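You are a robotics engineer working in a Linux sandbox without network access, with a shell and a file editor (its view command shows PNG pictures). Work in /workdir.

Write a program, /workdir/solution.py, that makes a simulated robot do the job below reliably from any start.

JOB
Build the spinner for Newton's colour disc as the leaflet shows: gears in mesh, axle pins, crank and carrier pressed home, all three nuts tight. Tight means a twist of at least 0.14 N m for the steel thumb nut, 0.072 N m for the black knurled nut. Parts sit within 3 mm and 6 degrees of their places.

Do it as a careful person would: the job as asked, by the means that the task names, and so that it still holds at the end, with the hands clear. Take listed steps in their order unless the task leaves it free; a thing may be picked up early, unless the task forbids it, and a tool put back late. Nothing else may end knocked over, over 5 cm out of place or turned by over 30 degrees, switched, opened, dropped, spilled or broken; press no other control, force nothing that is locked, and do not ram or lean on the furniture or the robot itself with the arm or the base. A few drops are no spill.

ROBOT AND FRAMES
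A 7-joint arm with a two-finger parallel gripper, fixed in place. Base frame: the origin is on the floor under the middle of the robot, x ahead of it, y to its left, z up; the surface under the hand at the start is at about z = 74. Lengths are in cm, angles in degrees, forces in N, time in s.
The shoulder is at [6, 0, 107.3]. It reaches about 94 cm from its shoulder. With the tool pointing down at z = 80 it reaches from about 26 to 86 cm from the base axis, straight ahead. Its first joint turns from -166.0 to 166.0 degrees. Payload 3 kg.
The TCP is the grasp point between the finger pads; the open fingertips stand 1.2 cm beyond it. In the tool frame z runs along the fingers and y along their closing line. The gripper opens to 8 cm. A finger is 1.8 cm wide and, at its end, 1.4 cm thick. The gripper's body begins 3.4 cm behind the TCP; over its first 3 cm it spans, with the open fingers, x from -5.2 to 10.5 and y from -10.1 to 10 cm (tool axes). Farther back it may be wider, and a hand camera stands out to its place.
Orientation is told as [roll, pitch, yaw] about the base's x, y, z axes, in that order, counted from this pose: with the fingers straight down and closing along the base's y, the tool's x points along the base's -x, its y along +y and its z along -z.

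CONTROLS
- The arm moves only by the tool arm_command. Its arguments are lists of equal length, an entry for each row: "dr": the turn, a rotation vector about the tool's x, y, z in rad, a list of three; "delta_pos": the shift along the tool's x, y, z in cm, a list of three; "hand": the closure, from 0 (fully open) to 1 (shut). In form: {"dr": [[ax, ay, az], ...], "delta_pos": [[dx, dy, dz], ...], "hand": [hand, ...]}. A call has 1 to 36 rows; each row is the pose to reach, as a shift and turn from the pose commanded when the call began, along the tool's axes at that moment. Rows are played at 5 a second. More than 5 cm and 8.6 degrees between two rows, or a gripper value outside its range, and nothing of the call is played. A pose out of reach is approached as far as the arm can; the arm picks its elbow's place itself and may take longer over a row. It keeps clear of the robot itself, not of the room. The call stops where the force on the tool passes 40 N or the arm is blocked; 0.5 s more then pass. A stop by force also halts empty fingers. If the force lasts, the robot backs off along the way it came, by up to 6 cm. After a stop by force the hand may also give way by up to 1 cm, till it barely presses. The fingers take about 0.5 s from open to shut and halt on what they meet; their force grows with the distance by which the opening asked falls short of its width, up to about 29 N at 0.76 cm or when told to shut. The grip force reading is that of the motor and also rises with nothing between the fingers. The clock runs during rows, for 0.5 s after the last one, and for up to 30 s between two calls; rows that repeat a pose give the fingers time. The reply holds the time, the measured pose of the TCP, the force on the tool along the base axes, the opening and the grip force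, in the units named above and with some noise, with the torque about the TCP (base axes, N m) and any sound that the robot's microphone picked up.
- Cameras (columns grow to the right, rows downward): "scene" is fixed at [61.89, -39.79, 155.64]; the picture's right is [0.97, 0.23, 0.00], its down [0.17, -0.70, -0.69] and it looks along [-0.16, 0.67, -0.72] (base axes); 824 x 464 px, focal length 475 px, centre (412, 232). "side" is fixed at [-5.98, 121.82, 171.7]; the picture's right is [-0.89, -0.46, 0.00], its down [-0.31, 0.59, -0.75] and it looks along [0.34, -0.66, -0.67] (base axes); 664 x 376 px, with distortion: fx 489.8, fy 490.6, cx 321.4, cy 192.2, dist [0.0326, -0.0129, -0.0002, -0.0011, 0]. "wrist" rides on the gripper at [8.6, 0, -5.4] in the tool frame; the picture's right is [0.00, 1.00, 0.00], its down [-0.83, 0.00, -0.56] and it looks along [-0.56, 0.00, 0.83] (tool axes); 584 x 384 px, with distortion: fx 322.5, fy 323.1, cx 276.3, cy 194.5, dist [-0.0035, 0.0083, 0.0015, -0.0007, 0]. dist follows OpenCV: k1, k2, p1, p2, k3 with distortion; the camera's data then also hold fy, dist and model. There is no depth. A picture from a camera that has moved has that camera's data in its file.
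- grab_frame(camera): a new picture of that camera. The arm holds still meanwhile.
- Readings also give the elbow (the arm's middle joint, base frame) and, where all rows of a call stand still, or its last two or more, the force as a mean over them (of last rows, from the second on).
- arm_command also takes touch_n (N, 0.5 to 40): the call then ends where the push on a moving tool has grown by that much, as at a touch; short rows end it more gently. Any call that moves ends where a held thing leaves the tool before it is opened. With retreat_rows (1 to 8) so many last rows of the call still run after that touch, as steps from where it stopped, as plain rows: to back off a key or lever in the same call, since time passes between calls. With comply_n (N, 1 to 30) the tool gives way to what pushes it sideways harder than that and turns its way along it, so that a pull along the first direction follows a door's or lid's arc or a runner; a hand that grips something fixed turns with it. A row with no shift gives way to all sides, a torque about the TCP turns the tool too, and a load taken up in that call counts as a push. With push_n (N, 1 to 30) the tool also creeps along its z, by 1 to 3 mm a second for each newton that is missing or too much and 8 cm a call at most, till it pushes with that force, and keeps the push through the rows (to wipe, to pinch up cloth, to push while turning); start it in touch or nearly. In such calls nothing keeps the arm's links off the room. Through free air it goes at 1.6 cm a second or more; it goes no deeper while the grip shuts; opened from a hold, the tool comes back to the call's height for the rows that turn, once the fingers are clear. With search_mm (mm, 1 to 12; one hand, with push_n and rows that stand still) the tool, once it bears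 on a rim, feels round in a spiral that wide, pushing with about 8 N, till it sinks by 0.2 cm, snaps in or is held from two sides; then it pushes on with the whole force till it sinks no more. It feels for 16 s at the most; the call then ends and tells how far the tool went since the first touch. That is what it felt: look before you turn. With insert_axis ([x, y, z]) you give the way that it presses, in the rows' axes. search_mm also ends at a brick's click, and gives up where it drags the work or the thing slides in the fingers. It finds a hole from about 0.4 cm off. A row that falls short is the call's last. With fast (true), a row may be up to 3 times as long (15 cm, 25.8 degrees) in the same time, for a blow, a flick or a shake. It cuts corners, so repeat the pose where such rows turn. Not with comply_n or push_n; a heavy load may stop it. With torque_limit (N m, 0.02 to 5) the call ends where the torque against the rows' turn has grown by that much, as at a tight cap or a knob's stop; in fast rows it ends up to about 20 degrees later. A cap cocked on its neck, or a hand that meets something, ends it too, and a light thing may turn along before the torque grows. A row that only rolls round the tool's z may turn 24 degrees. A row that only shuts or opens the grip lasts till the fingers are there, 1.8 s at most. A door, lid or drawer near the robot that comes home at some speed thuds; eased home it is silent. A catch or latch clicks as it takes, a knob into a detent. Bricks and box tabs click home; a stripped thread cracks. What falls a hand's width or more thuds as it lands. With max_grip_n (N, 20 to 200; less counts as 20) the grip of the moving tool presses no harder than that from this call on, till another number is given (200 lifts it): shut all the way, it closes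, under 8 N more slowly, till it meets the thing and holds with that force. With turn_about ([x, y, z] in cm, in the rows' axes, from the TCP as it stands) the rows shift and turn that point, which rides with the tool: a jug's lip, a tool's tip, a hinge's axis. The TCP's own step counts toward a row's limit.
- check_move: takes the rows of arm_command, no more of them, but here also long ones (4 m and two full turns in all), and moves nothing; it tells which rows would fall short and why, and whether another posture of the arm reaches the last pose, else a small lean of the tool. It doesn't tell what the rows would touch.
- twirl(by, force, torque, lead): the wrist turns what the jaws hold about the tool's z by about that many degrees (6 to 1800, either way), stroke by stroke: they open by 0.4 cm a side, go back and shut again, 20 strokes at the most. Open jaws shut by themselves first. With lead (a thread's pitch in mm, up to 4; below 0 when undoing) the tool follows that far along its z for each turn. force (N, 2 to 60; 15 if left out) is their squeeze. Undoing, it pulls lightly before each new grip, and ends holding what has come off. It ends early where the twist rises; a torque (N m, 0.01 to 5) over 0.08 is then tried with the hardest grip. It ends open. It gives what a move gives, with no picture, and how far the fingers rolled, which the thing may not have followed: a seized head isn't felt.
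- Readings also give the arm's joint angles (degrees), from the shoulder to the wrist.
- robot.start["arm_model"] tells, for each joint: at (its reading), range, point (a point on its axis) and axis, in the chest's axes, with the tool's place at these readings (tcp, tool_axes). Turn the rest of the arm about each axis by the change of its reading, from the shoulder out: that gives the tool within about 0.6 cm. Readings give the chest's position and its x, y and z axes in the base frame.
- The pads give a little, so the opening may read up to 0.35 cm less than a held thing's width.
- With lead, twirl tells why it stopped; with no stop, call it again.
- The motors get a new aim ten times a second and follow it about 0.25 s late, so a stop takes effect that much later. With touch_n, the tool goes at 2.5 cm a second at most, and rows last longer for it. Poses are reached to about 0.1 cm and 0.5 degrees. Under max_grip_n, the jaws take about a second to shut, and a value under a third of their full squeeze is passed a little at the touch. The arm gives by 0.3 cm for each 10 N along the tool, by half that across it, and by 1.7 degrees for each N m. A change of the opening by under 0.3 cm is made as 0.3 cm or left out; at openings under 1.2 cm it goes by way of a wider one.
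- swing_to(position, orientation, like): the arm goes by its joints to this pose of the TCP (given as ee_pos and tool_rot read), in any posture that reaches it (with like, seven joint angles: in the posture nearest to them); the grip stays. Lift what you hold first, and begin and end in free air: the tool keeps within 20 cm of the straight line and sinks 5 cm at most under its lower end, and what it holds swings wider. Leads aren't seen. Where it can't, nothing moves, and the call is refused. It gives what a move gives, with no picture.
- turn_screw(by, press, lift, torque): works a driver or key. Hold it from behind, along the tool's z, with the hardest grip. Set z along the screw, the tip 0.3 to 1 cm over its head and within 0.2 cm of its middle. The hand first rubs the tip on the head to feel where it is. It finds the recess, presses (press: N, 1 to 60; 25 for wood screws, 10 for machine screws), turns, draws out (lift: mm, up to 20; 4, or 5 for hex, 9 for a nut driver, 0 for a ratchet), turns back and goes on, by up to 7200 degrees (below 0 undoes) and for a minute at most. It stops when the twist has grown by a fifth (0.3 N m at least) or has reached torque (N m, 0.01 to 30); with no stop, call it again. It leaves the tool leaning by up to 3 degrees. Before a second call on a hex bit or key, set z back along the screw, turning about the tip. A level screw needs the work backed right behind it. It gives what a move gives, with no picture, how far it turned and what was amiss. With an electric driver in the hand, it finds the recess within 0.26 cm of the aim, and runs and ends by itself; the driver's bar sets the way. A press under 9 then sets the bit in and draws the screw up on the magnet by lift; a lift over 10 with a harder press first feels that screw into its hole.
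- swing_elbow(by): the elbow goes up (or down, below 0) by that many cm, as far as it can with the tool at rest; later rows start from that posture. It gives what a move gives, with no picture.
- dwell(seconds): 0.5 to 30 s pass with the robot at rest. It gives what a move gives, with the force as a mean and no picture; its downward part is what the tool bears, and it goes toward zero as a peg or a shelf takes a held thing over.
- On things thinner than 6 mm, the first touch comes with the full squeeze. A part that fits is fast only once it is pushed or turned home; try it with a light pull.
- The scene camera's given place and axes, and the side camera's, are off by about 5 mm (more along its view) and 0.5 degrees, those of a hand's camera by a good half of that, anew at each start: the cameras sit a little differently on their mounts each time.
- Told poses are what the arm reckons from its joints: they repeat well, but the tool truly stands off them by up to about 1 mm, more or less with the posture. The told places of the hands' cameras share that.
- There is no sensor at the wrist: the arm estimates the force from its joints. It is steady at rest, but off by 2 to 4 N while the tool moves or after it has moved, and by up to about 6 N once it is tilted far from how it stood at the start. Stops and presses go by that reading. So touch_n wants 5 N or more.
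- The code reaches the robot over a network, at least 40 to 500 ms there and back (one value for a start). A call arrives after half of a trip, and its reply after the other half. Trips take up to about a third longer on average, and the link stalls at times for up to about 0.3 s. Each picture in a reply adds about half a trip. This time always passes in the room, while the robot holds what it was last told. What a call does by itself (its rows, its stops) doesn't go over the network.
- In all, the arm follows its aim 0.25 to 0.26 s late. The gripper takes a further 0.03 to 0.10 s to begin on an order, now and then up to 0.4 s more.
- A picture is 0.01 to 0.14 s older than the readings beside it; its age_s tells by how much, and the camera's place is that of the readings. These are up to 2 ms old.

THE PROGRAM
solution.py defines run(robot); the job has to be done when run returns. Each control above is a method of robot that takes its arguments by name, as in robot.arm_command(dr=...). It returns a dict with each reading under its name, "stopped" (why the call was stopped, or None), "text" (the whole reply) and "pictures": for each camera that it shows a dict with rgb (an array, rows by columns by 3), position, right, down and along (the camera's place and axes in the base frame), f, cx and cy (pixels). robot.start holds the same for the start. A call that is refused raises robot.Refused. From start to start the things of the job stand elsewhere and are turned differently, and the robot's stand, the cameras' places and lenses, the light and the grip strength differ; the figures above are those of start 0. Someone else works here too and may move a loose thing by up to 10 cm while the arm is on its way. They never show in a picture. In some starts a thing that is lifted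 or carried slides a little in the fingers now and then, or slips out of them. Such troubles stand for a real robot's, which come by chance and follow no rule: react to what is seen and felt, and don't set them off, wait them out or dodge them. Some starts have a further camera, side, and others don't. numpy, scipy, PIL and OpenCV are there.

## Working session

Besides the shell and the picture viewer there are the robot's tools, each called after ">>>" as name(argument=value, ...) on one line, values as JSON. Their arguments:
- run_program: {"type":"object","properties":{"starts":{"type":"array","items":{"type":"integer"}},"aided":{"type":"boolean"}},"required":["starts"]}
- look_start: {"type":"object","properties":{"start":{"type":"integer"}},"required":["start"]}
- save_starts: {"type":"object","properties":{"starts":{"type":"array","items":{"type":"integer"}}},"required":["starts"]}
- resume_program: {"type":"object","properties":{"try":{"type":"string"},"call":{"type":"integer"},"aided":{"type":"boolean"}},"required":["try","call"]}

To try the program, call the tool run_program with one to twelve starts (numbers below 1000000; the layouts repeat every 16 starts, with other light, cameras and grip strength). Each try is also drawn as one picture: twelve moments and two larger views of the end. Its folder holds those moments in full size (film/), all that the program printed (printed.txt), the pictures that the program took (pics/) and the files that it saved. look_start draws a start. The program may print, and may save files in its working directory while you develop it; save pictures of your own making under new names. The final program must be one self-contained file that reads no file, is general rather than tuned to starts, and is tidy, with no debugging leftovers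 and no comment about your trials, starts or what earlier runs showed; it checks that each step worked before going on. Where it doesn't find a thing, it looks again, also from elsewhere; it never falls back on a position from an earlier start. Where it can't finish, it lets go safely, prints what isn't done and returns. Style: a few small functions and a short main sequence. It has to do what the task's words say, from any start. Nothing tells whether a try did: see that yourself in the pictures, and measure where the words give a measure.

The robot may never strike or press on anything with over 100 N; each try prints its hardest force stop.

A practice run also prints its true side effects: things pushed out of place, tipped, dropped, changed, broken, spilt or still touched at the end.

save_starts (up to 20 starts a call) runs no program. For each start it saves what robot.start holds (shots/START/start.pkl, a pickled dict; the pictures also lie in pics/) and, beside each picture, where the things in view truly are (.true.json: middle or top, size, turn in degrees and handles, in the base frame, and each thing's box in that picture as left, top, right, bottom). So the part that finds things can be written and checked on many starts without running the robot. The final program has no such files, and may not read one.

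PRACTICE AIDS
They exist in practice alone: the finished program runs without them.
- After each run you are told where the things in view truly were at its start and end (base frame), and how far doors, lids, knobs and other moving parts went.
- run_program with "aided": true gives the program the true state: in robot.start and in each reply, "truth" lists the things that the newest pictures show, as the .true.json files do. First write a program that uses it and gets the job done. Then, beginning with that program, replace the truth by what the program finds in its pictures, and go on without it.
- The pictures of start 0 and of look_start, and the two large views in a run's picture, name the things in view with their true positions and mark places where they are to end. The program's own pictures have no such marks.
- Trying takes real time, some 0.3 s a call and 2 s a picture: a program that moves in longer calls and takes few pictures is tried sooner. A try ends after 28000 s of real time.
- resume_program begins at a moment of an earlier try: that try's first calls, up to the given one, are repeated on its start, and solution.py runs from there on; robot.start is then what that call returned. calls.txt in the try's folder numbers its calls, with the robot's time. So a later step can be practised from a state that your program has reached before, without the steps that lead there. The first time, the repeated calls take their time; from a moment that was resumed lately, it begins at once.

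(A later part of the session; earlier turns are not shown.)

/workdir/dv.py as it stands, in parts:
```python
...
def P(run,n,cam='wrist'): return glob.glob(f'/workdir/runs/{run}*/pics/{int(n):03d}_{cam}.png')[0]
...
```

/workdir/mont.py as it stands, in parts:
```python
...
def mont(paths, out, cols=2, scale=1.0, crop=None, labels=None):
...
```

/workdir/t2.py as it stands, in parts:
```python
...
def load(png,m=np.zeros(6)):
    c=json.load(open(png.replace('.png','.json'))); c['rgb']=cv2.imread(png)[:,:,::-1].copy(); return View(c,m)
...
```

```bash
cd /workdir && cat src/d_job.py; cat src/z_debug.py; cat build.sh; cat rs.py; cat dv.py
```

```text
# ---------------------------------------------------------------- knowing where things are

LOOK_Z = TABLE_Z + 15.5     # the empty hand clears everything here
CARRY_Z = TABLE_Z + 20.0    # and here a held part does
FOUND = 0.36                # the score from which a face counts as seen
TRACKED = 0.45              # the share of a plate's outline from which it counts as seen


class Bench:
    """What is known of the bench: the places of the plates and where each part is."""

    def __init__(self, robot):
        self.robot, self.arm = robot, Arm(robot)
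        self.places = {}    # of the plates
        self.slid = {}      # how far the robot has slid each plate
        self.strays = {}    # place and height of the parts that are neither at home nor fitted
        self.fitted = []
        self.aside = 0.0    # how far to the left of the TCP the fingers meet

    def spot(self, plate, x, y):
        return np.r_[at(self.places[plate], [x, y, 0])[:2], self.places[plate][2]]

    def seat_of(self, part):
        return self.spot(BASE, part.seat[0], 0), BASE_Z + part.seat[1]

    def where(self, part):
        if part in self.fitted:
            return self.seat_of(part)
        return self.strays.get(part) or (self.spot(part.board, *part.home), BOARD_Z)

    def bodies(self, without=None):
        """The studs and the parts, as points on their cylinders."""
        found = solids(STUDS, self.places[BASE], BASE_Z)
        return found + [body for part in PARTS if part is not without for body in solids(part.bulk, *self.where(part))]

    def patches(self, plate):
        """What a plate looks like from above, with the parts that are on it."""
        patches = list(plate.patches)
        for part in PARTS:
            if part in self.fitted and plate is BASE or part not in [*self.fitted, *self.strays] and plate is part.board:
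                x, y = (part.seat[0], 0) if plate is BASE else part.home
                patches += [(x + dx, y, radius, MOTLEY if radius > 4 else part.face.colour) for dx, radius, _, _ in part.bulk]
        return patches

    def best_yaw(self, tcp, yaws, opening, without=None):
        """Of these yaws, the one that leaves the hand the most room at a point without much turning."""
        arm, points = self.arm, np.vstack(self.bodies(without))
        points = np.vstack([points[np.linalg.norm(points - tcp, axis=1) < 16], tcp + 50 * UP])

        def merit(yaw):
            room = clearance(points, tcp, tool_axes(yaw), opening)
            turn = arm.unwound(yaw, tcp) - arm.bearing(tcp) - np.mean(WRIST_TURNS)
            return 40 * min(room, 0.5) + 4 * min(room, 1.3) - abs(turn) / 100
        return max((yaw for yaw in yaws if arm.turns_to(yaw, tcp)), key=merit)


def overview(arm, bearing, distance=64):
    """A picture from high up of the table round a spot."""
    arm.open_to(8)
    arm.hop(np.r_[arm.shoulder[:2] + np.clip(distance - 22, 36, 60) * heading(bearing)[:2], TABLE_Z + 36], bearing, 0)
    return arm.look()


def survey(bench):
    """Finds the base and both boards, looking round from the bearing at which the fixed camera shows the base."""
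    arm, best = bench.arm, {plate: (None, 0.0, None) for plate in PLATES}
    scene = View(bench.robot.start["pictures"]["scene"])
    first = arm.bearing(spot_plate(scene, BASE, BASE.patches, arm.shoulder, 110)[0])
    for turn in (30, 0, -30, -60, 60, 90, -90):
        view = overview(arm, np.clip(first + turn, -150, 150))
        for plate in PLATES:
            place, score = spot_plate(view, plate, bench.patches(plate), arm.shoulder + 65 * heading(arm.yaw), 45)
            if score > best[plate][1]:
                best[plate] = (place, score, view)
        LOG("survey", turn, *[f"{n.name} {p} {s:.2f}" for n, (p, s, _) in best.items()])
        apart = min(np.linalg.norm((best[a][0] - best[b][0])[:2]) for a, b in itertools.combinations(PLATES, 2))
        if turn < 0 and apart > 15 and min(score for _, score, _ in best.values()) > 0.55:
            break
    else:
        raise Trouble("the base and the two boards were not all found")
    bench.places = {plate: find_plate(view, plate, place, 2, 5)[0] for plate, (place, _, view) in best.items()}
    LOG("places", *bench.places.values())


def calibrate(bench):
    """Learns how the hand camera sits on its mount from turning it over the base."""
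    arm = bench.arm
    for _ in range(3):
        views, bearing = [], arm.bearing(bench.places[BASE])
        spot = arm.shoulder[:2] + min(arm.distance(bench.places[BASE]), REACH - 3) * heading(bearing)[:2]
        for turn, z in ((-70, CARRY_Z + 4), (-70, LOOK_Z), (20, LOOK_Z), (110, LOOK_Z), (170, LOOK_Z), (110, CARRY_Z + 4)):
            arm.hop(np.r_[spot, z], bearing + turn, 0)
            views.append(arm.look())
        mount, place, error = fit_mount(views, find_plate(views[0], BASE, bench.places[BASE], 3, 6)[0])
        shares = [find_plate(view, BASE, place, 0, 0)[1] for view in views]
        LOG("mount", mount[:3], np.degrees(mount[3:]), place, error, np.array(shares))
        if error < 0.4 and min(shares) > TRACKED:
            arm.mount, bench.places[BASE] = mount, place
            return
        seek_plate(bench, BASE)
    raise Trouble("the hand camera could not be calibrated on the base")


def track(bench, plate, view):
    """Brings a plate's place up to date from a view; tells whether it is still about there."""
    view = view.behind(bench.bodies())
    for reach in (0, 2):
        place, share = find_plate(view, plate, bench.places[plate], reach, 3)
        LOG("   ", plate.name, place - bench.places[plate], f"{share:.2f} of {view.share(plate.face.outline, place, plate.z):.2f}", "WIDE" * (reach > 0))
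        if share > TRACKED + 0.1 * (reach == 0):
            bench.places[plate] = place
            return True
    return False


def seek_plate(bench, plate):
    """Finds a plate that has been moved."""
    arm, old = bench.arm, bench.places[plate]
    for turn in (0, 15, -15):
        view = overview(arm, arm.bearing(old) + turn, arm.distance(old))
        place, score = spot_plate(view, plate, bench.patches(plate), old, 34, old[2] + np.arange(-44, 45, 4))
        bench.places[plate] = place
        bench.places[plate], share = find_plate(view.behind(bench.bodies()), plate, place, 3, 5)
        LOG("  SEEK", plate.name, bench.places[plate], bench.places[plate] - old, score, share)
        if share > TRACKED:
            return
    raise Trouble(f"the {plate.name} was not found again")


# ---------------------------------------------------------------- sliding the base and the boards

def outline_gap(plate, place, other, other_place):
    """The distance between two plates; 0 where they overlap."""
    rim = at(place, box(*plate.half, 0, step=1.0)[:, :3])[:, :2] - other_place[:2]
    return np.linalg.norm(np.maximum(abs(turned(rim, -other_place[2])) - other.half, 0), axis=1).min()


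def slide(bench, plate, way):
    """Slides a plate over the table by its nearest stud or peg."""
    arm = bench.arm
    x, y, width, z = min(plate.handles, key=lambda handle: arm.distance(bench.spot(plate, *handle[:2])))
    tcp = np.r_[bench.spot(plate, x, y)[:2], plate.z + z]
    yaw = bench.best_yaw(tcp, np.degrees(np.arctan2(way[1], way[0])) + np.arange(0, 360, 30), width + 2)
    arm.open_to(8)
    arm.hop(np.r_[tcp[:2], LOOK_Z], yaw, 0)
    if not track(bench, plate, arm.look()):
        return seek_plate(bench, plate)
    tcp[:2] = bench.spot(plate, x, y)[:2]
    take(arm, tcp, yaw, width, 2.0)
    moved = arm.move(tcp + [*way, 0], step=0.7)
    LOG("  slid", plate.name, way, arm.position - tcp, arm.force, arm.opening, SAID(arm))
    way = (arm.position - tcp)[:2]
    bench.places[plate] = bench.places[plate] + [*way, 0]
    bench.slid[plate] = bench.slid.get(plate, 0) + way
    release(arm, width + 2)
    seek_plate(bench, plate)


def bring_near(bench, plate, spots):
    """Slides a plate by the shortest free way until these spots (x, y) on it are within reach."""
    arm = bench.arm

    def farthest(way):
        return max(arm.distance(bench.spot(plate, *spot)[:2] + way) for spot in spots)

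    def free(way):
        return all(outline_gap(plate, bench.places[plate] + [*(way * part), 0], other, bench.places[other]) > 0.8 * part
                   for other in PLATES if other is not plate for part in (0.5, 1))
    for _ in range(4):
        if farthest(0) <= REACH:
            return
        inward = arm.bearing(bench.places[plate]) + 180
        ways = (length * heading(inward + turn)[:2] for length in np.arange(1.5, 22, 0.5) for turn in (0, 15, -15, 30, -30, 45, -45, 60, -60))
        way = next((way for way in ways if farthest(way) < REACH - 1 and free(way)), None)
        if way is None:
            break
        slide(bench, plate, way)
    raise Trouble(f"the {plate.name} could not be brought within reach")


def put_back(bench):
    for plate in (GEAR_BOARD, NUT_BOARD):
        for _ in range(3):
            if np.linalg.norm(bench.slid.get(plate, 0)) > 3:
                slide(bench, plate, -bench.slid[plate])


# ---------------------------------------------------------------- handling a part

@dataclass
class Hold:
    """How a part sits in the fingers: ahead of the TCP and to its left, below it, and turned against the hand."""
    offset: np.ndarray
    below: float
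    turn: float


def take(arm, tcp, yaw, width, slack=1.2):
    """Comes down round a thing of a known width and grips it."""
    arm.open_to(width + slack)
    arm.hop(tcp + 4 * UP, yaw)
    if not arm.move(tcp, step=0.5, touch_n=10):
        LOG("  BUMP", arm.position - tcp, arm.force, SAID(arm))
        raise Mishap("the hand met something on its way down")
    arm.settle(0.06)
    arm.grip(0)
    if abs(arm.opening - width + 0.1) > 0.3:
        LOG("  MISS", arm.opening, SAID(arm))
        raise Mishap("the fingers missed their hold")


def release(arm, width):
    """Opens the fingers and draws them up."""
    arm.ease()
    arm.grip(width)
    arm.move(arm.aim + 3 * UP, step=1.5)
    arm.open_to(8)
    arm.hop(np.r_[arm.aim[:2], max(LOOK_Z, arm.aim[2] + 6)])


def grip_yaws(part, yaw):
    """The hand's yaws at which a part that is turned so can be gripped."""
    return yaw + np.arange(0, 360, {BRIDGE: 180, CRANK: 180, BLUE_GEAR: 30, YELLOW_GEAR: 30}.get(part, 15))


def locate(bench, part):
    """Looks at a loose part from above; gives its exact place and height, and the hand's yaw for it."""
    arm = bench.arm
    for _ in range(3):
        at_home = part not in bench.strays
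        if at_home and arm.distance(bench.where(part)[0]) > REACH:
            bring_near(bench, part.board, [p.home for p in PARTS if p.board is part.board and p not in bench.fitted])
        place, z = bench.where(part)
        yaw = bench.best_yaw(np.r_[place[:2], z + part.grip_z], grip_yaws(part, place[2]), part.width + 1.2, part)
        arm.open_to(8)
        arm.hop(np.r_[place[:2], max(LOOK_Z, z + 11)], yaw, 0)
        view = arm.look()
        if not at_home or track(bench, part.board, view):
            found, score = find_face(view, part.face, z, bench.where(part)[0], 1.2)
            LOG(" ", part.name, "seen", found - bench.where(part)[0], f"{score:.2f} yaw {arm.yaw - arm.bearing(place):.0f}")
            if score > FOUND:
                return found, z, yaw + (found[2] - place[2] if part.face.period else 0)
        seek_plate(bench, part.board)
    raise Trouble(f"the {part.name} was not found")


def pick(bench, part):
    arm = bench.arm
    place, z, yaw = locate(bench, part)
    tcp = np.r_[place[:2], z + part.grip_z] - bench.aside * heading(yaw + 90)
    take(arm, tcp, yaw, part.width)
    hold = Hold(np.array([(place[:2] - arm.position[:2]) @ heading(yaw)[:2], bench.aside]), arm.position[2] - z, place[2] - yaw)
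    LOG("  grip", arm.opening, arm.force, hold)
    if not arm.move(tcp + 2.2 * UP, step=0.6):
        raise Mishap("the part could not be lifted: " + arm.reply["stopped"])
    return hold


def held_at(arm, hold):
    """The place and height of a held part."""
    yaw = arm.reply["tool_rot"][2]
    return np.r_[arm.position[:2] + turned(hold.offset, yaw), yaw + hold.turn], arm.position[2] - hold.below


def check_hold(bench, part, hold, view):
    """Sees how a part sits in the fingers by now; tells whether it could be made out."""
    arm = bench.arm
    place, z = held_at(arm, hold)
    rise, found, score = find_rise(view, part.face, z, place, np.arange(0.15, -min(part.overlap, 3), -0.15), 2)
    shift = turned(found[:2] - place[:2], -arm.yaw)
    LOG("  in hand", shift + hold.offset * [0, 1], f"rise {rise:.1f} turn {found[2] - place[2] if part.face.period else 0:.2f} score {score:.2f} open {arm.opening}")
    if score < FOUND or part in PINS:
        return False
    hold.below -= rise
    hold.offset[1] += shift[1]
    hold.turn += found[2] - place[2] if part.face.period else 0
    bench.aside += (hold.offset[1] - bench.aside) / 2
    return True


def mesh_yaw(bench, part):
    """The turn at which a gear's tooth points into a gap of the pinion that it is to mesh with."""
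    mate, face = MATES[part]
    seat, z = bench.seat_of(mate)
    bench.arm.hop(np.r_[seat[:2], LOOK_Z])
    found, score = find_face(bench.arm.look(), face, z, seat, 0.4)
    LOG("  mate", found[:2] - seat[:2], wrap(found[2] - seat[2] + 15, 30), score)
    return -wrap(found[2] - seat[2] + 15, 30) * 12 / 28


def present(bench, part, hold, mesh):
    """Carries a held part to just over its seat; gives the TCP's place when it is home."""
    arm = bench.arm
    for _ in range(3):
        seat, z = bench.seat_of(part)
        yaws = [seat[2] - hold.turn] if part is CRANK and arm.turns_to(seat[2] - hold.turn, seat) else grip_yaws(part, seat[2])
        if part in (*THUMB_NUTS, BLACK_NUT):
            yaws = [arm.bearing(seat) + WRIST_TURNS[1] - 1]
        yaw = bench.best_yaw(np.r_[seat[:2], z + hold.below], yaws, part.width + 1.2, part)
        arm.hop(np.r_[seat[:2], CARRY_Z], yaw, 0)
        view = arm.look()
        seen = check_hold(bench, part, hold, view)
        if track(bench, BASE, view.behind(solids(part.bulk, *held_at(arm, hold)))):
            break
        seek_plate(bench, BASE)
    seat, z = bench.seat_of(part)
    if part in MATES or part is BRIDGE:
        yaw += wrap(seat[2] + mesh - yaw - hold.turn, part.face.period)
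    goal = np.r_[seat[:2] - turned(hold.offset, yaw), z + hold.below]
    arm.hop(goal + (part.travel + 2.5) * UP, yaw)
    if arm.move(goal + (part.travel + (0.4 if seen else 1.5)) * UP, step=0.5, touch_n=8):
        arm.settle()
    return goal


def lower(arm, goal):
    """Lowers the hand until it bears on something; gives how far it then is above the goal."""
    arm.move(np.r_[arm.aim[:2], goal[2] - 0.5], step=0.25, touch_n=7)
    LOG("  lower", arm.position - goal, arm.force, SAID(arm))
    return arm.position[2] - goal[2]


def feel_round(arm):
    arm.push(12, [arm.pose] * 4, search_mm=3)
    LOG("  search", arm.force, SAID(arm))


def wiggle(arm, angle):
    arm.push(6, [arm.pose + [0, 0, 0, angle * np.sin(a), 0] for a in np.linspace(0, 2 * np.pi, 17)])
    LOG("  wiggle", arm.force, SAID(arm))


def slide_on(arm, part, goal):
    """Lowers a held part onto its seat, feeling for the way where it catches."""
    for attempt in range(4):
        gap = lower(arm, goal)
        if gap < 0.3:
            return True
        if part in MATES and gap < 1.2 or part is BRIDGE and attempt % 2:
            wiggle(arm, 1.5 if part is BRIDGE else 7)
        else:
            feel_round(arm)
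    return lower(arm, goal) < part.travel - 0.6


def press_on(arm, part, goal):
    """Enters a held part into a tight fit and presses it home."""
    if lower(arm, goal) > part.travel - 0.25:
        feel_round(arm)
    arm.push(30, [arm.pose] * 12)
    LOG("  press", arm.position - goal, arm.force, SAID(arm))
    return True


def stroke(arm, part, push, **options):
    """Turns a held nut as far as the wrist goes, and takes a new hold; tells whether it ran freely."""
    bearing = arm.bearing(arm.aim)
    turns = np.arange(arm.yaw - 23.9, bearing + WRIST_TURNS[0] - 1, -23.9)
    free = arm.push(push, [arm.pose] * 2 + [np.r_[arm.aim, yaw, 0] for yaw in turns], **options)
    LOG("  stroke", arm.position[2] - BASE_Z, arm.force, arm.reply["wrist_torque"], arm.opening, SAID(arm))
    arm.ease()
    arm.grip(part.width + 0.8)
    arm.follow([np.r_[arm.aim, yaw, 0] for yaw in np.linspace(arm.yaw, bearing + WRIST_TURNS[1] - 1, 14)[1:]])
    arm.grip(0)
    return free


def screw_on(arm, part, goal):
    lower(arm, goal)
    for _ in range(7):
        if not stroke(arm, part, 5, torque_limit=0.15):
            break
    for _ in range(4):
        arm.read(arm.robot.twirl(by=900, force=25, torque=0.2, lead=2.0))
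        LOG("  twirl", arm.position - goal, arm.force, SAID(arm))
        arm.aim_here()
        if arm.reply["stopped"]:
            break
    arm.lean = 0
    return True


def inspect(bench, part):
    view = bench.arm.look()
    bench.fitted.append(part)
    track(bench, BASE, view)
    seat, z = bench.seat_of(part)
    rise, found, score = find_rise(view, part.face, z, seat, np.arange(-0.15, min(part.travel, 3), 0.15), 15 if part in (*MATES, DISC_SPINDLE) else 2)
    LOG("  seated", turned(found[:2] - seat[:2], -bench.arm.yaw), f"rise {rise:.1f} score {score:.2f}")


def fit(bench, part):
    mesh = mesh_yaw(bench, part) if part in MATES else 0
    hold = pick(bench, part)
    goal = present(bench, part, hold, mesh)
    join = press_on if part in (*PINS, CRANK, CARRIER) else screw_on if part in (*THUMB_NUTS, BLACK_NUT) else slide_on
    if not join(bench.arm, part, goal):
        raise Trouble(f"the {part.name} does not go on")
    release(bench.arm, part.width + 1.2)
    inspect(bench, part)


def assemble(bench):
    for part in PARTS:
        if part not in bench.fitted:
            bring_near(bench, BASE, [(-STUD_X, 0), (STUD_X, 0)])
            fit(bench, part)
    put_back(bench)


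def run(robot):
    bench = Bench(robot)
    try:
        survey(bench)
        calibrate(bench)
        assemble(bench)
    except Trouble as trouble:
        print("Not done:", trouble)


np.set_printoptions(precision=2, suppress=True, linewidth=200)
import pickle as _pk, base64 as _b64
_LOG = open("log.txt", "w")
_N = [0]
def LOG(*a):
    print(*[round(x, 2) if isinstance(x, float) else x for x in a], file=_LOG, flush=True)
def SAID(arm):
    skip = ('time_s','ee_pos','tool_rot','wrist_force','wrist_torque','opening','finger_force','joint angles','elbow',"joints allow a turn about the tool's z of",'chest position','chest axes','mean force','mean torque')
    t = " | ".join(l for l in arm.reply["text"].split("\n") if l.split(":")[0] not in skip)
    for a, b in (("the force on the tool changed by as much as was asked; the commanded pose now lies on the row's line, as far along as the tool got", "touch"), ("; the commanded pose is now the measured one", " [meas]"), ("the tool went since the first touch", "went"), ("stopped in row", "stop")):
        t = t.replace(a, b)
    return f"#{_N[0]} t={arm.reply['time_s']} {t}"
Hold.__repr__ = lambda s: f"hold({s.offset},{s.below:.2f},{s.turn:.1f})"
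class _Counted:
    def __init__(s, r): s._r = r; s.start = r.start; s.Refused = r.Refused
    def __getattr__(s, k):
        f = getattr(s._r, k)
        def call(**kw):
            _N[0] += 1
            return f(**kw)
        return call
def _enc(x):
    if isinstance(x, Part): return ("P", PARTS.index(x)) if x in PARTS else ("N", x.name)
    if isinstance(x, Plate): return ("L", PLATES.index(x))
    if isinstance(x, dict): return {_enc(k): _enc(v) for k, v in x.items()}
    if isinstance(x, list): return [_enc(v) for v in x]
    if isinstance(x, Hold): return ("H", dict(x.__dict__))
    return x
def _dec(x):
    if isinstance(x, tuple) and len(x) == 2 and isinstance(x[0], str) and x[0] == "P": return PARTS[x[1]]
    if isinstance(x, tuple) and len(x) == 2 and isinstance(x[0], str) and x[0] == "H": return Hold(**x[1])
    if isinstance(x, tuple) and len(x) == 2 and isinstance(x[0], str) and x[0] == "L": return PLATES[x[1]]
    if isinstance(x, dict): return {_dec(k): _dec(v) for k, v in x.items()}
    if isinstance(x, list): return [_dec(v) for v in x]
    return x
def MARK(bench, name):
    st = dict(n=_N[0], bench={k: _enc(v) for k, v in bench.__dict__.items() if k not in ("robot", "arm", "views")},
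              arm={k: v for k, v in bench.arm.__dict__.items() if k not in ("robot", "reply")})
    _pk.dump(st, open(f"state_{_N[0]:04d}.pkl", "wb"))
    LOG(f"== {name} #{_N[0]} t={bench.arm.reply['time_s']}")
def RESTORE(robot, blob):
    st = _pk.loads(_b64.b64decode(blob))
    _N[0] = st["n"]
    bench = Bench.__new__(Bench); arm = Arm.__new__(Arm)
    bench.robot = arm.robot = _Counted(robot); bench.arm = arm
    bench.__dict__.update({k: _dec(v) for k, v in st["bench"].items()}); arm.__dict__.update(st["arm"])
    arm.reply = robot.start
    return bench
_run, _fit = run, fit
def fit(bench, part):
    MARK(bench, part.name)
    return _fit(bench, part)
def run(robot):
    try:
        _run(_Counted(robot))
    except Exception:
        import traceback; LOG(traceback.format_exc()); raise
cat src/a_model.py src/b_vision.py src/c_arm.py src/d_job.py src/z_debug.py $1 > solution.py; python3 -m py_compile solution.py
"""rs.py RUN CALL [extra.py]: builds a solution that resumes from a saved state"""
import sys,glob,base64,subprocess
run,call=sys.argv[1],int(sys.argv[2])
f=glob.glob(f'runs/{run}*/state_{call:04d}.pkl')[0]
blob=base64.b64encode(open(f,'rb').read()).decode()
body=open(sys.argv[3]).read() if len(sys.argv)>3 else '''
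def go(bench):
    assemble(bench)
'''
open('/tmp/extra.py','w').write(body+f'''
def run(robot):
    bench = RESTORE(robot, "{blob}")
    try:
        go(bench)
    except Exception:
        import traceback; LOG(traceback.format_exc()[-900:]); LOG(SAID(bench.arm))
''')
subprocess.run('sh build.sh /tmp/extra.py',shell=True)
print(f.split('/')[1],call)
"""dev: loads the model + vision code"""
import json,glob,cv2,numpy as np,pickle
src=''.join(open(f'/workdir/src/{n}.py').read() for n in ('a_model','b_vision','c_arm','d_job'))
def LOG(*a): print(*a)
exec(compile(src,'sol','exec'),globals())
np.set_printoptions(precision=2,suppress=True,linewidth=200)
from mont import mont
def pic(png):
    c=json.load(open(png.replace('.png','.json'))); c['rgb']=cv2.imread(png)[:,:,::-1].copy(); return c
def P(run,n,cam='wrist'): return glob.glob(f'/workdir/runs/{run}*/pics/{int(n):03d}_{cam}.png')[0]
def state(run,call=None):
    fs=sorted(glob.glob(f'/workdir/runs/{run}*/state_*.pkl'))
    return pickle.load(open(fs[0] if call is None else [f for f in fs if int(f[-8:-4])==call][0],'rb'))
def V(run,n,mount=None):
    return View(pic(P(run,n)),state(run)['arm']['mount'] if mount is None else mount)
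def tcp_of(v):
    A=v.told_axes; C=np.array([[0,1,0],[-0.8315,0,-0.5556],[-0.5556,0,0.8315]]).T
    T=A@C.T; return v.told_origin-T@np.array([8.6,0,-5.4]),T
def draw(v,items,scale=2,gain=1.0):
    im=cv2.resize(np.clip(v.image[:,:,::-1]*gain,0,255).astype(np.uint8),None,fx=scale,fy=scale,interpolation=cv2.INTER_CUBIC)
    for pts,col in items:
        for u in v.pixels(pts):
            cv2.circle(im,(int(round((u[0]+.5)*scale-.5)),int(round((u[1]+.5)*scale-.5))),1,col,-1)
    return im
```

```bash
cd /workdir; cat x2.py; cat x3.py; ls runs; for s in 5 8; do echo == $s; cat runs/013_start$s/log.txt | cut -c1-260; done
```

```text
def disc_ring(bench):
    v = bench.arm.look(); seat = bench.seat_of(DISC)
    a = np.radians(np.arange(360.))
    P = np.c_[seat[0] + 3.8*np.cos(a), seat[1] + 3.8*np.sin(a), np.full(360, seat[2] + 1.4)]
    px = v.pixels(P); c = v.colours(px[None])[0]
    ok = v.sees(px) & (np.ptp(c, axis=1) > 0.35 * c.max(1))
    return c / c.sum(1, keepdims=True), ok
def disc_turn(ref, now):
    e = [np.mean(np.minimum(np.abs(np.roll(ref[0], k, 0) - now[0]).sum(1), 0.3)[np.roll(ref[1], k) & now[1]]) for k in range(360)]
    return int(wrap(np.nanargmin(e)))
def stroke(bench, ref, push, by=180, side=0):
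    arm = bench.arm
    y0 = arm.bearing(arm.aim) + 150
    arm.grip(3.4); arm.move(yaw=y0); arm.grip(0)
    d0 = disc_turn(ref, disc_ring(bench)); z0 = arm.position[2]
    rows = [(arm.aim, tool_axes(y0, 0))] * 5 + [(arm.aim, tool_axes(y0 - a, 0)) for a in np.arange(15, by + 1, 15)]
    arm.play(rows, push_n=push); arm.yaw = y0 - by
    f, tq, said = arm.force, arm.reply["wrist_torque"], SAID(arm)
    d1 = disc_turn(ref, disc_ring(bench))
    LOG(f"push {push}: disc {d0} -> {d1} ({wrap(d1-d0+90)-90:.0f}) z {z0-BASE_Z:.2f} -> {arm.position[2]-BASE_Z:.2f}", f, tq, arm.opening, said)
    arm.ease()
def go(bench):
    arm = bench.arm
    ref = disc_ring(bench)
    hold = pick(bench, BLACK_NUT); goal = present(bench, BLACK_NUT, hold)
    arm.move(np.r_[arm.aim[:2], goal[2] - 0.2], step=0.2, touch_n=6)
    LOG("  lower", arm.position - goal, arm.force, SAID(arm))
    arm.play([(arm.aim, tool_axes(arm.yaw - a, 0)) for a in np.arange(10, 91, 10)], push_n=10); arm.yaw -= 90
    LOG("  first", arm.position - goal, arm.force, SAID(arm)); arm.ease()
    for push in (3, 8, 15, 22, 30, 30, 30, 30, 30, 30):
        stroke(bench, ref, push)
    let_go(bench, BLACK_NUT); inspect(bench, BLACK_NUT)

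TAB={0: ([54.6, 34.7], [26.9, 42.3], -32.0), 1: ([56.6, 41.0], [31.0, 50.1], -41.0), 2: ([53.8, 58.3], [12.0, 65.1], -13.0), 3: ([46.3, 43.3], [20.0, 48.9], -56.0), 4: ([50.7, 39.6], [19.3, 48.9], -50.0), 5: ([47.3, 53.9], [25.4, 62.1], -36.0), 6: ([43.7, 50.6], [14.0, 56.1], -33.0), 7: ([41.9, 38.6], [18.9, 50.9], -48.0), 8: ([60.3, 55.2], [32.7, 57.3], 89.0), 9: ([67.8, 37.0], [37.5, 42.2], -14.0), 10: ([54.9, 46.9], [26.1, 55.6], -48.0), 11: ([62.1, 37.1], [44.6, 51.8], -168.0), 12: ([58.9, 47.7], [10.2, 66.0], -54.0), 13: ([69.1, 44.1], [34.4, 49.6], 167.0), 14: ([56.5, 43.2], [24.7, 46.6], -48.0), 15: ([55.2, 45.5], [21.0, 45.2], -59.0)}
def assemble(bench):
    arm=bench.arm
    s=min(TAB,key=lambda k:np.linalg.norm(bench.places[BASE][:2]-TAB[k][0])); c=np.array(TAB[s][1]); LOG("layout",s,TAB[s])
    MARK(bench,"start")
    b=arm.bearing(c)
    if s!=5:
        for d,z,t in ((-8,TABLE_Z+26,0),(0,TABLE_Z+19,0),(0,TABLE_Z+13,0),(0,TABLE_Z+13,90),(0,TABLE_Z+13,180)):
            arm.hop(np.r_[c+d*heading(b)[:2],max(z,LOOK_Z)],b+t,0); arm.look()
    if s==8:
        bring_near(bench, BASE, [(-STUD_X, 0), (STUD_X, 0)]); LOG(SAID(arm))
    if s==5:
        GEAR_BOARD.handles=[(0,-2,2.65,2.97)]; bench.strays[YELLOW_GEAR]=(np.array([0.,0,0]),0)
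        bring_near(bench, GEAR_BOARD, [BRIDGE.home]); LOG(SAID(arm))
002_start0
004_start4
005_start4
006_start4
007_start3
008_start4
009_start4
010_start4
011_start4
012_start4
013_start11
013_start12
013_start15
013_start5
013_start8
== 5
survey 30 base [ 47.68  54.38 290.  ] 0.41 gear board [ 25.67  77.57 320.  ] 0.76 nut board [ 24.02  75.58 260.  ] 0.53
survey 0 base [ 47.93  54.08 300.  ] 0.80 gear board [ 25.67  77.57 320.  ] 0.76 nut board [ 24.02  75.58 260.  ] 0.53
survey -30 base [ 47.93  54.08 300.  ] 0.80 gear board [ 25.67  77.57 320.  ] 0.76 nut board [ 67.19  23.9  305.  ] 0.67
places [ 47.78  53.92 301.85] [ 24.85  76.22 323.87] [ 66.84  23.88 305.99]
mount [-4.74  1.    0.89] [  0.06  18.96 -27.25] [ 47.23  53.62 334.62] 0.16 [0.98 0.96 0.96 0.95 0.87 0.98]
layout 5 ([47.3, 53.9], [25.4, 62.1], -36.0)
== start #18 t=36.6
    gear board [-0.05 -0.14 -0.53] 0.15 of 0.35 
    gear board [-1.14 -1.07  2.14] 0.11 of 0.41 WIDE
  SEEK gear board [ 12.    74.91 357.24] [-12.85  -1.31  33.37] 0.85 0.97
    gear board [-0.7  -0.09 -1.8 ] 0.08 of 0.33 
    gear board [ 1.7  -1.59 -5.47] 0.22 of 0.31 WIDE
  SEEK gear board [  9.3   78.82 357.12] [-2.7   3.92 -0.12] 0.79 0.85
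    gear board [-0.04 -0.8  -2.61] 0.08 of 0.34 
    gear board [-0.58 -1.66  1.49] 0.17 of 0.43 WIDE
  SEEK gear board [ 11.12  81.28 357.12] [1.82 2.46 0.  ] 0.81 0.95
Traceback (most recent call last):
  File "solution.py", line 1058, in run
    _run(_Counted(robot))
    ~~~~^^^^^^^^^^^^^^^^^
  File "solution.py", line 999, in run
    assemble(bench)
    ~~~~~~~~^^^^^^^
  File "solution.py", line 1075, in assemble
    bring_near(bench, GEAR_BOARD, [BRIDGE.home]); LOG(SAID(arm))
    ~~~~~~~~~~^^^^^^^^^^^^^^^^^^^^^^^^^^^^^^^^^^
  File "solution.py", line 760, in bring_near
    slide(bench, plate, way)
    ~~~~~^^^^^^^^^^^^^^^^^^^
  File "solution.py", line 728, in slide
    arm.hop(np.r_[tcp[:2], LOOK_Z], yaw, 0)
    ~~~~~~~^^^^^^^^^^^^^^^^^^^^^^^^^^^^^^^^
  File "solution.py", line 547, in hop
    self.settle(0.25)
    ~~~~~~~~~~~^^^^^^
  File "solution.py", line 557, in settle
    self.play([wanted])
    ~~~~~~~~~^^^^^^^^^^
  File "solution.py", line 501, in play
    self.read(self.robot.arm_command(
              ~~~~~~~~~~~~~~~~~~~~~~^
  File "solution.py", line 1023, in call
    return f(**kw)
Refused: row 1 steps farther than a row can; nothing moved

== 8
survey 30 base [52.55 46.01 65.  ] 0.32 gear board [ 36.19  75.08 320.  ] 0.76 nut board [ 33.72  72.32 265.  ] 0.56
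survey 0 base [ 59.67  54.52 230.  ] 0.89 gear board [ 36.19  75.08 320.  ] 0.76 nut board [ 33.72  72.32 265.  ] 0.56
survey -30 base [ 59.67  54.52 230.  ] 0.89 gear board [ 36.19  75.08 320.  ] 0.76 nut board [ 81.54  26.52 330.  ] 0.60
places [ 59.99  55.06 227.63] [ 35.49  73.76 319.77] [ 81.39  26.7  330.61]
mount [ 0.08 -0.14  0.22] [-0.39  0.   -0.  ] [ 60.13  55.27 227.58] 0.17 [0.97 0.96 0.99 0.93 0.93 0.95]
layout 8 ([60.3, 55.2], [32.7, 57.3], 89.0)
== start #18 t=36.2
    base [ 0.05  0.04 -0.01] 1.00 of 0.93 
  slid base [-7.35 -7.5 ] [-3.98 -4.2  -0.03] [ 0.8  0.6 -1. ] 0.0 #38 t=73.5 stop 9: the held thing left the tool [meas]
  SEEK base [ 57.71  52.87 225.58] [ 1.5   1.76 -1.99] 0.92 0.93
    base [ 0.03 -0.01  0.05] 1.00 of 0.95 
  slid base [-4.9 -5. ] [-4.28 -4.5   0.02] [ 2.  -2.6  0.6] 0.0 #49 t=93.6 stop 10: the held thing left the tool [meas]
  SEEK base [ 54.92  50.13 223.07] [ 1.46  1.76 -2.56] 0.93 0.94
    base [ 0.01 -0.    0.02] 1.00 of 0.95 
  slid base [-2.45 -2.5 ] [-2.25 -2.4  -0.08] [ 7.   4.5 -1.1] 0.58 #61 t=113.5 
  SEEK base [ 52.9   48.09 221.5 ] [ 0.22  0.37 -1.58] 0.92 0.94
#66 t=121.3 
```

View /workdir/start0/pics/000_scene.png

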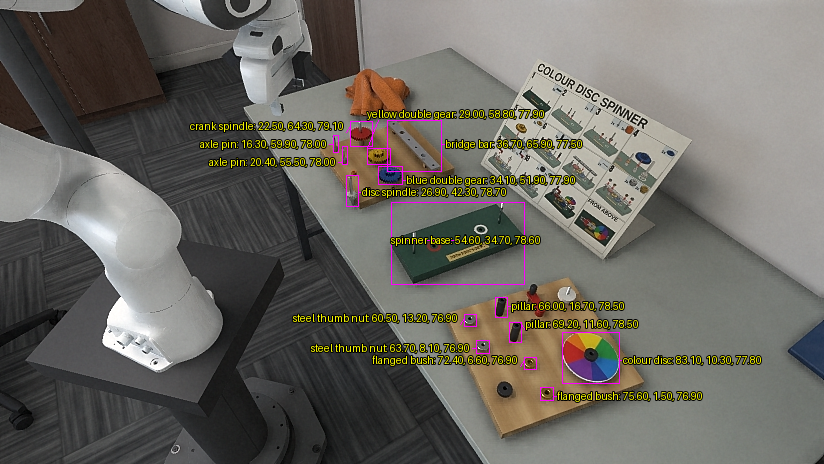

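```bash
cd /workdir && ls runs/011_start4 | head -30; grep -n "==" runs/011_start4/log.txt | tail -8; tail -32 runs/011_start4/log.txt | cut -c1-330; grep -H mount runs/013*/log.txt | cut -c1-200
```

```text
calls.txt
film
film.png
log.txt
pics
printed.txt
solution.py
state_0131.pkl
state_0155.pkl
state_0184.pkl
state_0215.pkl
state_0249.pkl
state_0273.pkl
state_0297.pkl
state_0331.pkl
state_0363.pkl
state_0391.pkl
state_0416.pkl
state_0441.pkl
state_0470.pkl
state_0493.pkl
62:== bush #297 t=403.9
74:== bush #331 t=451.1
87:== thumb nut #363 t=522.7
98:== thumb nut #391 t=715.9
109:== crank #416 t=916.5
119:== carrier #441 t=951.3
129:== colour disc #470 t=989.6
137:== black nut #493 t=1020.2
  base [50.59 39.52 27.19] [ 0.   -0.02 -0.01] 0.23 0.35
  seated [ 0.04 -0.02] 0.83
== carrier #441 t=951.3
carrier seen [77.07 28.31  0.01] [  -0.08    1.08 -299.99] 0.87 yaw 405 lean 0
  grip 0.54 [ 0.3 -0.9  0.1] hold(0.04,3.56,-105.0)
  base [50.56 39.56 27.28] [-0.02  0.04  0.1 ] 0.34 0.33
  in hand [-0.05  0.1 ] slide 0.8 turn 0.00 score 0.30 open 0.54
  lower [-0.01  0.01 -0.23] [ 0.1 -1.2  0. ] #459 t=977.1 
  press [ 0.15  0.16 -0.74] [-3.8 -5.6 29.3] #460 t=980.1 heard: snap
  drift [-0.22 -0.17 -0.47] [ 0.06 -0.28 -0.29]
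  base [50.57 39.56 27.34] [0.01 0.   0.05] 0.30 0.34
  seated [0.12 0.06] 0.70
== colour disc #470 t=989.6
colour disc seen [81.75 15.8   0.03] [   0.53    1.23 -299.97] 0.84 yaw 390 lean 0
  grip 2.28 [0.4 0.  2.2] hold(0.04,2.59,-90.0)
  base [50.58 39.54 27.42] [ 0.01 -0.03  0.08] 0.23 0.29
  in hand [-0.01  0.05] slide 0.0 turn 0.00 score 0.68 open 2.28
  lower [ 0.05 -0.06  0.11] [-1.7 -1.5  1.6] #488 t=1015.8 stop 14: touch
  base [50.57 39.54 27.47] [-0.01  0.    0.05] 0.18 0.23
  seated [ 0.03 -0.02] 0.81
== black nut #493 t=1020.2
black nut seen [67.39  5.72  0.  ] [   1.08    0.33 -300.  ] 0.89 yaw 390 lean 0
  grip 2.48 [-0.3 -1.4 -0.2] hold(-0.01,1.57,-90.0)
  base [50.55 39.54 27.5 ] [-0.02 -0.01  0.03] 0.18 0.22
  in hand [-0.06  0.08] slide 0.0 turn 0.00 score 0.59 open 2.35
  lower [ 0.06 -0.01  0.75] [-0.9 -1.1  1.7] #513 t=1044.3 stop 8: touch
  twirl [0.15 0.03 0.67] [-1.2 -1.8  0.2] #514 t=1107.2 fingers rolled: 1040.0 | strokes: 7
  twirl [ 0.17 -0.02  0.64] [-0.9 -0.4 -0.5] #515 t=1168.8 fingers rolled: 900.0 | strokes: 6
  twirl [-0.    0.05  0.63] [-1.6 -0.8 -0.2] #516 t=1229.9 fingers rolled: 900.0 | strokes: 6
  twirl [-0.01 -0.05  0.66] [-0.7 -1.2 -0.2] #517 t=1291.0 fingers rolled: 900.0 | strokes: 6
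  base [50.56 39.54 27.24] [ 0.    0.01 -0.26] 0.21 0.32
  seated [ 0.3 -0. ] 0.70
runs/013_start11/log.txt:mount [ 0.03 -0.27  0.16] [ 0.22  0.23 -0.02] [ 62.12  37.07 212.45] 0.14 [0.96 0.96 1.   0.96 0.98 0.98]
runs/013_start12/log.txt:mount [-0.05  0.23 -0.18] [-0.23 -0.04 -0.02] [58.8  47.76 76.54] 0.17 [0.97 0.88 0.95 0.93 0.97 0.91]
runs/013_start15/log.txt:mount [ 0.07  0.17 -0.21] [-0.16 -0.21  0.04] [ 55.2   45.52 262.16] 0.14 [1.   0.94 0.99 0.94 0.9  0.93]
runs/013_start5/log.txt:mount [-4.74  1.    0.89] [  0.06  18.96 -27.25] [ 47.23  53.62 334.62] 0.16 [0.98 0.96 0.96 0.95 0.87 0.98]
runs/013_start8/log.txt:mount [ 0.08 -0.14  0.22] [-0.39  0.   -0.  ] [ 60.13  55.27 227.58] 0.17 [0.97 0.96 0.99 0.93 0.93 0.95]
```

```bash
cd /workdir && cat runs/011_start4/printed.txt | tail -20 | cut -c1-300; ls runs/011_start4/pics | tail -12; cat mont.py
```

```text
525_wrist.json
525_wrist.png
537_wrist.json
537_wrist.png
547_wrist.json
547_wrist.png
549_wrist.json
549_wrist.png
561_wrist.json
561_wrist.png
579_wrist.json
579_wrist.png
import sys, cv2, numpy as np
def mont(paths, out, cols=2, scale=1.0, crop=None, labels=None):
    ims=[]
    for i,p in enumerate(paths):
        im=cv2.imread(p) if isinstance(p,str) else p
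        if crop is not None: im=im[crop[1]:crop[3],crop[0]:crop[2]]
        im=cv2.resize(im,None,fx=scale,fy=scale,interpolation=cv2.INTER_CUBIC if scale>=1 else cv2.INTER_AREA)
        if labels: cv2.putText(im,str(labels[i]),(3,14),cv2.FONT_HERSHEY_SIMPLEX,0.5,(0,255,255),1)
        ims.append(im)
    h=max(i.shape[0] for i in ims); w=max(i.shape[1] for i in ims)
    rows=(len(ims)+cols-1)//cols
    M=np.zeros((rows*h,cols*w,3),np.uint8)
    for k,im in enumerate(ims):
        r,c=divmod(k,cols); M[r*h:r*h+im.shape[0],c*w:c*w+im.shape[1]]=im
    cv2.imwrite(out,M)
```

```bash
cd /workdir && sed -n 85,118p runs/011_start4/log.txt | cut -c1-330; grep -n "THUMB_NUTS =\|BLACK_NUT =\|CARRIER =\|DISC =" -A1 src_v1/a_model.py | cut -c1-220; cat start0/pics/000_scene.true.json 2>/dev/null | head -5; ls shots | head -40; python3 - <<'E'
import json,glob
for f in glob.glob('/workdir/shots/4/pics/*.true.json')+glob.glob('/workdir/shots/4/*.true.json'):
    d=json.load(open(f)); print(f)
    for t in (d if isinstance(d,list) else d.get('things',d)): print('  ',json.dumps(t)[:230])
    break
E
```

```text
  base [50.67 39.59 27.15] [-0.15 -0.04  0.16] 0.70 0.51
  seated [0.01 0.13] 0.49
== thumb nut #363 t=522.7
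thumb nut seen [59.12 18.17 -0.  ] [   0.3   -0.2 -300. ] 0.85 yaw 420 lean 0
  grip 1.97 [ 0.  -1.   0.6] hold(0.03,1.63,-120.0)
  base [50.65 39.62 27.29] [-0.02  0.03  0.14] 0.15 0.17
  in hand [0.09 0.07] slide 0.1 turn 0.00 score 0.62 open 1.97
  lower [ 0.04 -0.03  1.22] [-1.6 -0.5  1.7] #383 t=547.1 stop 6: touch
  twirl [0.08 0.02 1.09] [-0.3  0.5  0.4] #384 t=607.8 fingers rolled: 1010.0 | strokes: 7
  twirl [0.11 0.02 0.82] [-0.4 -1.6  0.3] #385 t=676.9 fingers rolled: 1080.0 | strokes: 7
  twirl [ 0.09 -0.02  0.78] [ 0.2  0.1 -0.7] #386 t=711.2 fingers rolled: 294.0 | strokes: 4 | stopped: the twist at the wrist rose to the torque asked for
  base [50.67 39.61 27.24] [ 0.02 -0.01 -0.05] 0.13 0.20
  seated [-0.05  0.04] 0.63
== thumb nut #391 t=715.9
thumb nut seen [62.41 13.19 -0.  ] [   0.59    0.01 -300.  ] 0.83 yaw 390 lean 0
  grip 2.11 [ 0.7 -0.6  0.9] hold(0.01,1.63,-90.0)
  base [50.73 39.6  27.09] [ 0.06 -0.01 -0.15] 0.42 0.40
  in hand [-0.    0.07] slide 0.0 turn 0.00 score 0.68 open 2.11
  lower [-0.01 -0.04  1.34] [-0.9 -0.6  1.7] #408 t=736.6 stop 4: touch
  twirl [ 0.02 -0.02  1.14] [ 0.3 -1.4  0.3] #409 t=796.5 fingers rolled: 980.0 | strokes: 6
  twirl [ 0.04 -0.06  0.97] [-0.9 -0.5  0. ] #410 t=856.2 fingers rolled: 900.0 | strokes: 6
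  twirl [-0.14  0.11  0.89] [-1.3 -1.8  0.5] #411 t=912.1 fingers rolled: 544.0 | strokes: 6 | stopped: the twist at the wrist rose to the torque asked for
  base [50.6  39.52 27.28] [-0.13 -0.08  0.19] 0.54 0.57
  seated [-0.03  0.01] 0.70
== crank #416 t=916.5
crank seen [ 72.33  23.77 303.69] [0.17 0.61 3.69] 0.83 yaw 480 lean 0
  grip 1.73 [-0.6 -1.  -0.6] hold(0.01,2.04,-180.0)
  base [50.58 39.53 27.19] [-0.02  0.01 -0.09] 0.23 0.34
  in hand [ 0.06 -0.06] slide 0.0 turn -0.85 score 0.73 open 1.73
  lower [0.07 0.03 0.19] [ 0.4 -1.5  1.8] #432 t=940.9 stop 11: touch
  press [0.16 0.1  0.11] [-3.6 -5.8 28.1] #433 t=943.9 heard: snap
  drift [-0.23 -0.09 -0.13] [ 0.14 -0.27  0.02]
  base [50.59 39.52 27.19] [ 0.   -0.02 -0.01] 0.23 0.35
  seated [ 0.04 -0.02] 0.83
166:THUMB_NUTS = [Part("thumb nut", NUT_BOARD, (x, -10.5), round_face(1.38, 1.1, 0.32, STEEL), [(0, 1.1, 1.4)],
167-                   2.2, 1.6, (seat, 5.2), 1.4) for x, seat in ((-9, STUD_X), (-3, -STUD_X))]
--
170:CARRIER = Part("carrier", NUT_BOARD, (-7.5, 9.8), round_face(2.2, 1.7, 0, WHITE), [(0, 1.7, 2.2), (0, 0.3, 4.7)],
171-               0.55, 3.55, (SPINDLE_X, 6.1), 1.5)
172:DISC = Part("colour disc", NUT_BOARD, (5.5, 7), disc_face(2.18), [(0, 5, 1.3), (0, 1.15, 2.2)],
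173-            2.3, 2.65, (SPINDLE_X, 7.3), 2.5)
174:BLACK_NUT = Part("black nut", NUT_BOARD, (6, -10.5), round_face(1.38, 1.3, 0.32, BLACK), [(0, 1.3, 1.4)],
175-                 2.6, 1.6, (SPINDLE_X, 9.5), 1.3)
0
1
10
1000
11
12
13
14
15
16
17
18
19
2
20
21
22
23
24
25
26
27
28
29
3
30
31
4
43
44
47
5
6
7
8
9
/workdir/shots/4/pics/000_wrist.true.json
   {"name": "spinner base", "centre": [50.7, 39.6, 78.6], "size": [28.0, 12.0, 9.3], "yaw": 27.0, "tilt": 0, "foot_top_z": [74.0, 83.3], "box": [199, -1, 385, 243]}
   {"name": "pillar", "centre": [64.6, 21.9, 78.5], "size": [1.6, 1.6, 4.6], "yaw": -146.0, "tilt": 0, "foot_top_z": [76.2, 80.8], "box": [164, 225, 185, 255]}
   {"name": "flanged bush", "centre": [71.3, 11.9, 76.9], "size": [2.0, 2.0, 1.4], "yaw": -146.0, "tilt": 0, "foot_top_z": [76.2, 77.5], "box": [113, 258, 128, 272]}
   {"name": "pillar", "centre": [67.9, 16.9, 78.5], "size": [1.6, 1.6, 4.6], "yaw": -146.0, "tilt": 0, "foot_top_z": [76.2, 80.8], "box": [134, 242, 155, 272]}
   {"name": "flanged bush", "centre": [74.6, 6.9, 76.9], "size": [2.0, 2.0, 1.4], "yaw": -146.0, "tilt": 0, "foot_top_z": [76.2, 77.5], "box": [87, 273, 102, 285]}
   {"name": "orange spacer", "centre": [15.1, 54.0, 76.7], "size": [1.4, 1.4, 1.0], "yaw": -140.0, "tilt": 0, "foot_top_z": [76.2, 77.2]}
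   {"name": "crank spindle", "centre": [13.9, 67.2, 79.1], "size": [6.0, 6.0, 9.3], "yaw": -50.0, "tilt": 0, "foot_top_z": [74.5, 83.8]}
   {"name": "disc spindle", "centre": [19.3, 48.9, 79.1], "size": [2.7, 2.7, 9.3], "yaw": -50.0, "tilt": 0, "foot_top_z": [74.5, 83.8]}
   {"name": "blue double gear", "centre": [24.7, 54.1, 77.9], "size": [6.0, 6.0, 1.9], "yaw": -50.0, "tilt": 0, "foot_top_z": [77.0, 78.9]}
   {"name": "yellow double gear", "centre": [20.1, 61.3, 77.9], "size": [6.0, 6.0, 1.9], "yaw": -50.0, "tilt": 0, "foot_top_z": [77.0, 78.9]}
   {"name": "bridge bar", "centre": [28.2, 68.0, 77.5], "size": [24.6, 2.8, 0.6], "yaw": -50.0, "tilt": 0, "foot_top_z": [77.2, 77.8], "box": [507, -11, 567, 21]}
   {"name": "colour disc", "centre": [81.8, 15.9, 77.8], "size": [10.0, 10.0, 1.2], "yaw": -146.0, "tilt": 0, "foot_top_z": [77.2, 78.4], "box": [147, 290, 188, 326]}
   {"name": "axle pin", "centre": [7.5, 63.2, 78.0], "size": [1.4, 1.4, 6.8], "yaw": -140.0, "tilt": 0, "foot_top_z": [74.6, 81.3]}
   {"name": "steel thumb nut", "centre": [59.2, 18.3, 76.9], "size": [2.2, 2.2, 1.4], "yaw": -146.0, "tilt": 0, "foot_top_z": [76.2, 77.6], "box": [135, 195, 154, 212]}
   {"name": "axle pin", "centre": [11.3, 58.6, 78.0], "size": [1.4, 1.4, 6.8], "yaw": -140.0, "tilt": 0, "foot_top_z": [74.6, 81.3]}
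   {"name": "steel thumb nut", "centre": [62.5, 13.3, 76.9], "size": [2.2, 2.2, 1.4], "yaw": -146.0, "tilt": 0, "foot_top_z": [76.2, 77.6], "box": [105, 213, 123, 230]}
```

```bash
cd /workdir && ls runs/011_start4/film; tail -12 runs/011_start4/calls.txt | cut -c1-250; grep -n "twirl" -B6 -A6 src_v1/d_job.py | sed -n 1,50p; ls runs/011_start4/pics | grep png | tr '\n' ' '
```

```text
00_0s.png
01_47s.png
02_82s.png
03_120s.png
04_176s.png
05_246s.png
06_340s.png
07_467s.png
08_713s.png
09_912s.png
10_1107s.png
11_1295s.png
511 1041.3 s arm_command
512 1042.1 s arm_command
513 1044.3 s arm_command
514 1107.2 s twirl
515 1168.8 s twirl
516 1229.9 s twirl
517 1291.0 s twirl
518 1291.8 s arm_command
519 1292.8 s arm_command
520 1294.0 s arm_command
521 1295.2 s arm_command
522 1295.3 s grab_frame
240-
241-
242-def screw_on(arm, part, goal):
243-    arm.move(np.r_[arm.aim[:2], goal[2] - 0.2], step=0.2, touch_n=6)
244-    LOG("  lower", arm.position - goal, arm.force, SAID(arm))
245-    for _ in range(4):
246:        arm.read(arm.robot.twirl(by=1800, force=25, torque=0.1 if part is BLACK_NUT else 0.19, lead=1.0))
247:        LOG("  twirl", arm.position - goal, arm.force, SAID(arm))
248-        arm.aim_here()
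249-        if arm.reply["stopped"]:
250-            break
251-    arm.lean = 0
252-
253-
156_wrist.png 158_wrist.png 160_wrist.png 174_wrist.png 183_wrist.png 185_wrist.png 187_wrist.png 203_wrist.png 215_wrist.png 217_wrist.png 223_wrist.png 236_wrist.png 248_wrist.png 250_wrist.png 268_wrist.png 285_wrist.png 287_wrist.png 297_wrist.png 311_wrist.png 315_wrist.png 325_wrist.png 337_wrist.png 339_wrist.png 354_wrist.png 373_wrist.png 375_wrist.png 386_wrist.png 408_wrist.png 410_wrist.png 422_wrist.png 440_wrist.png 442_wrist.png 454_wrist.png 468_wrist.png 470_wrist.png 482_wrist.png 493_wrist.png 496_wrist.png 506_wrist.png 523_wrist.png 525_wrist.png 537_wrist.png 547_wrist.png 549_wrist.png 561_wrist.png 579_wrist.png 
```

```bash
cd /workdir && python3 - <<'E'
from dv import *
a=cv2.imread(P('011',579)); b=cv2.imread(P('011',468))
f=cv2.imread('runs/011_start4/film/11_1295s.png'); print(f.shape)
mont([cv2.resize(a,None,fx=1.5,fy=1.5,interpolation=cv2.INTER_CUBIC),f],'v/m.png',cols=1)
E
```

```text
(400, 640, 3)
```

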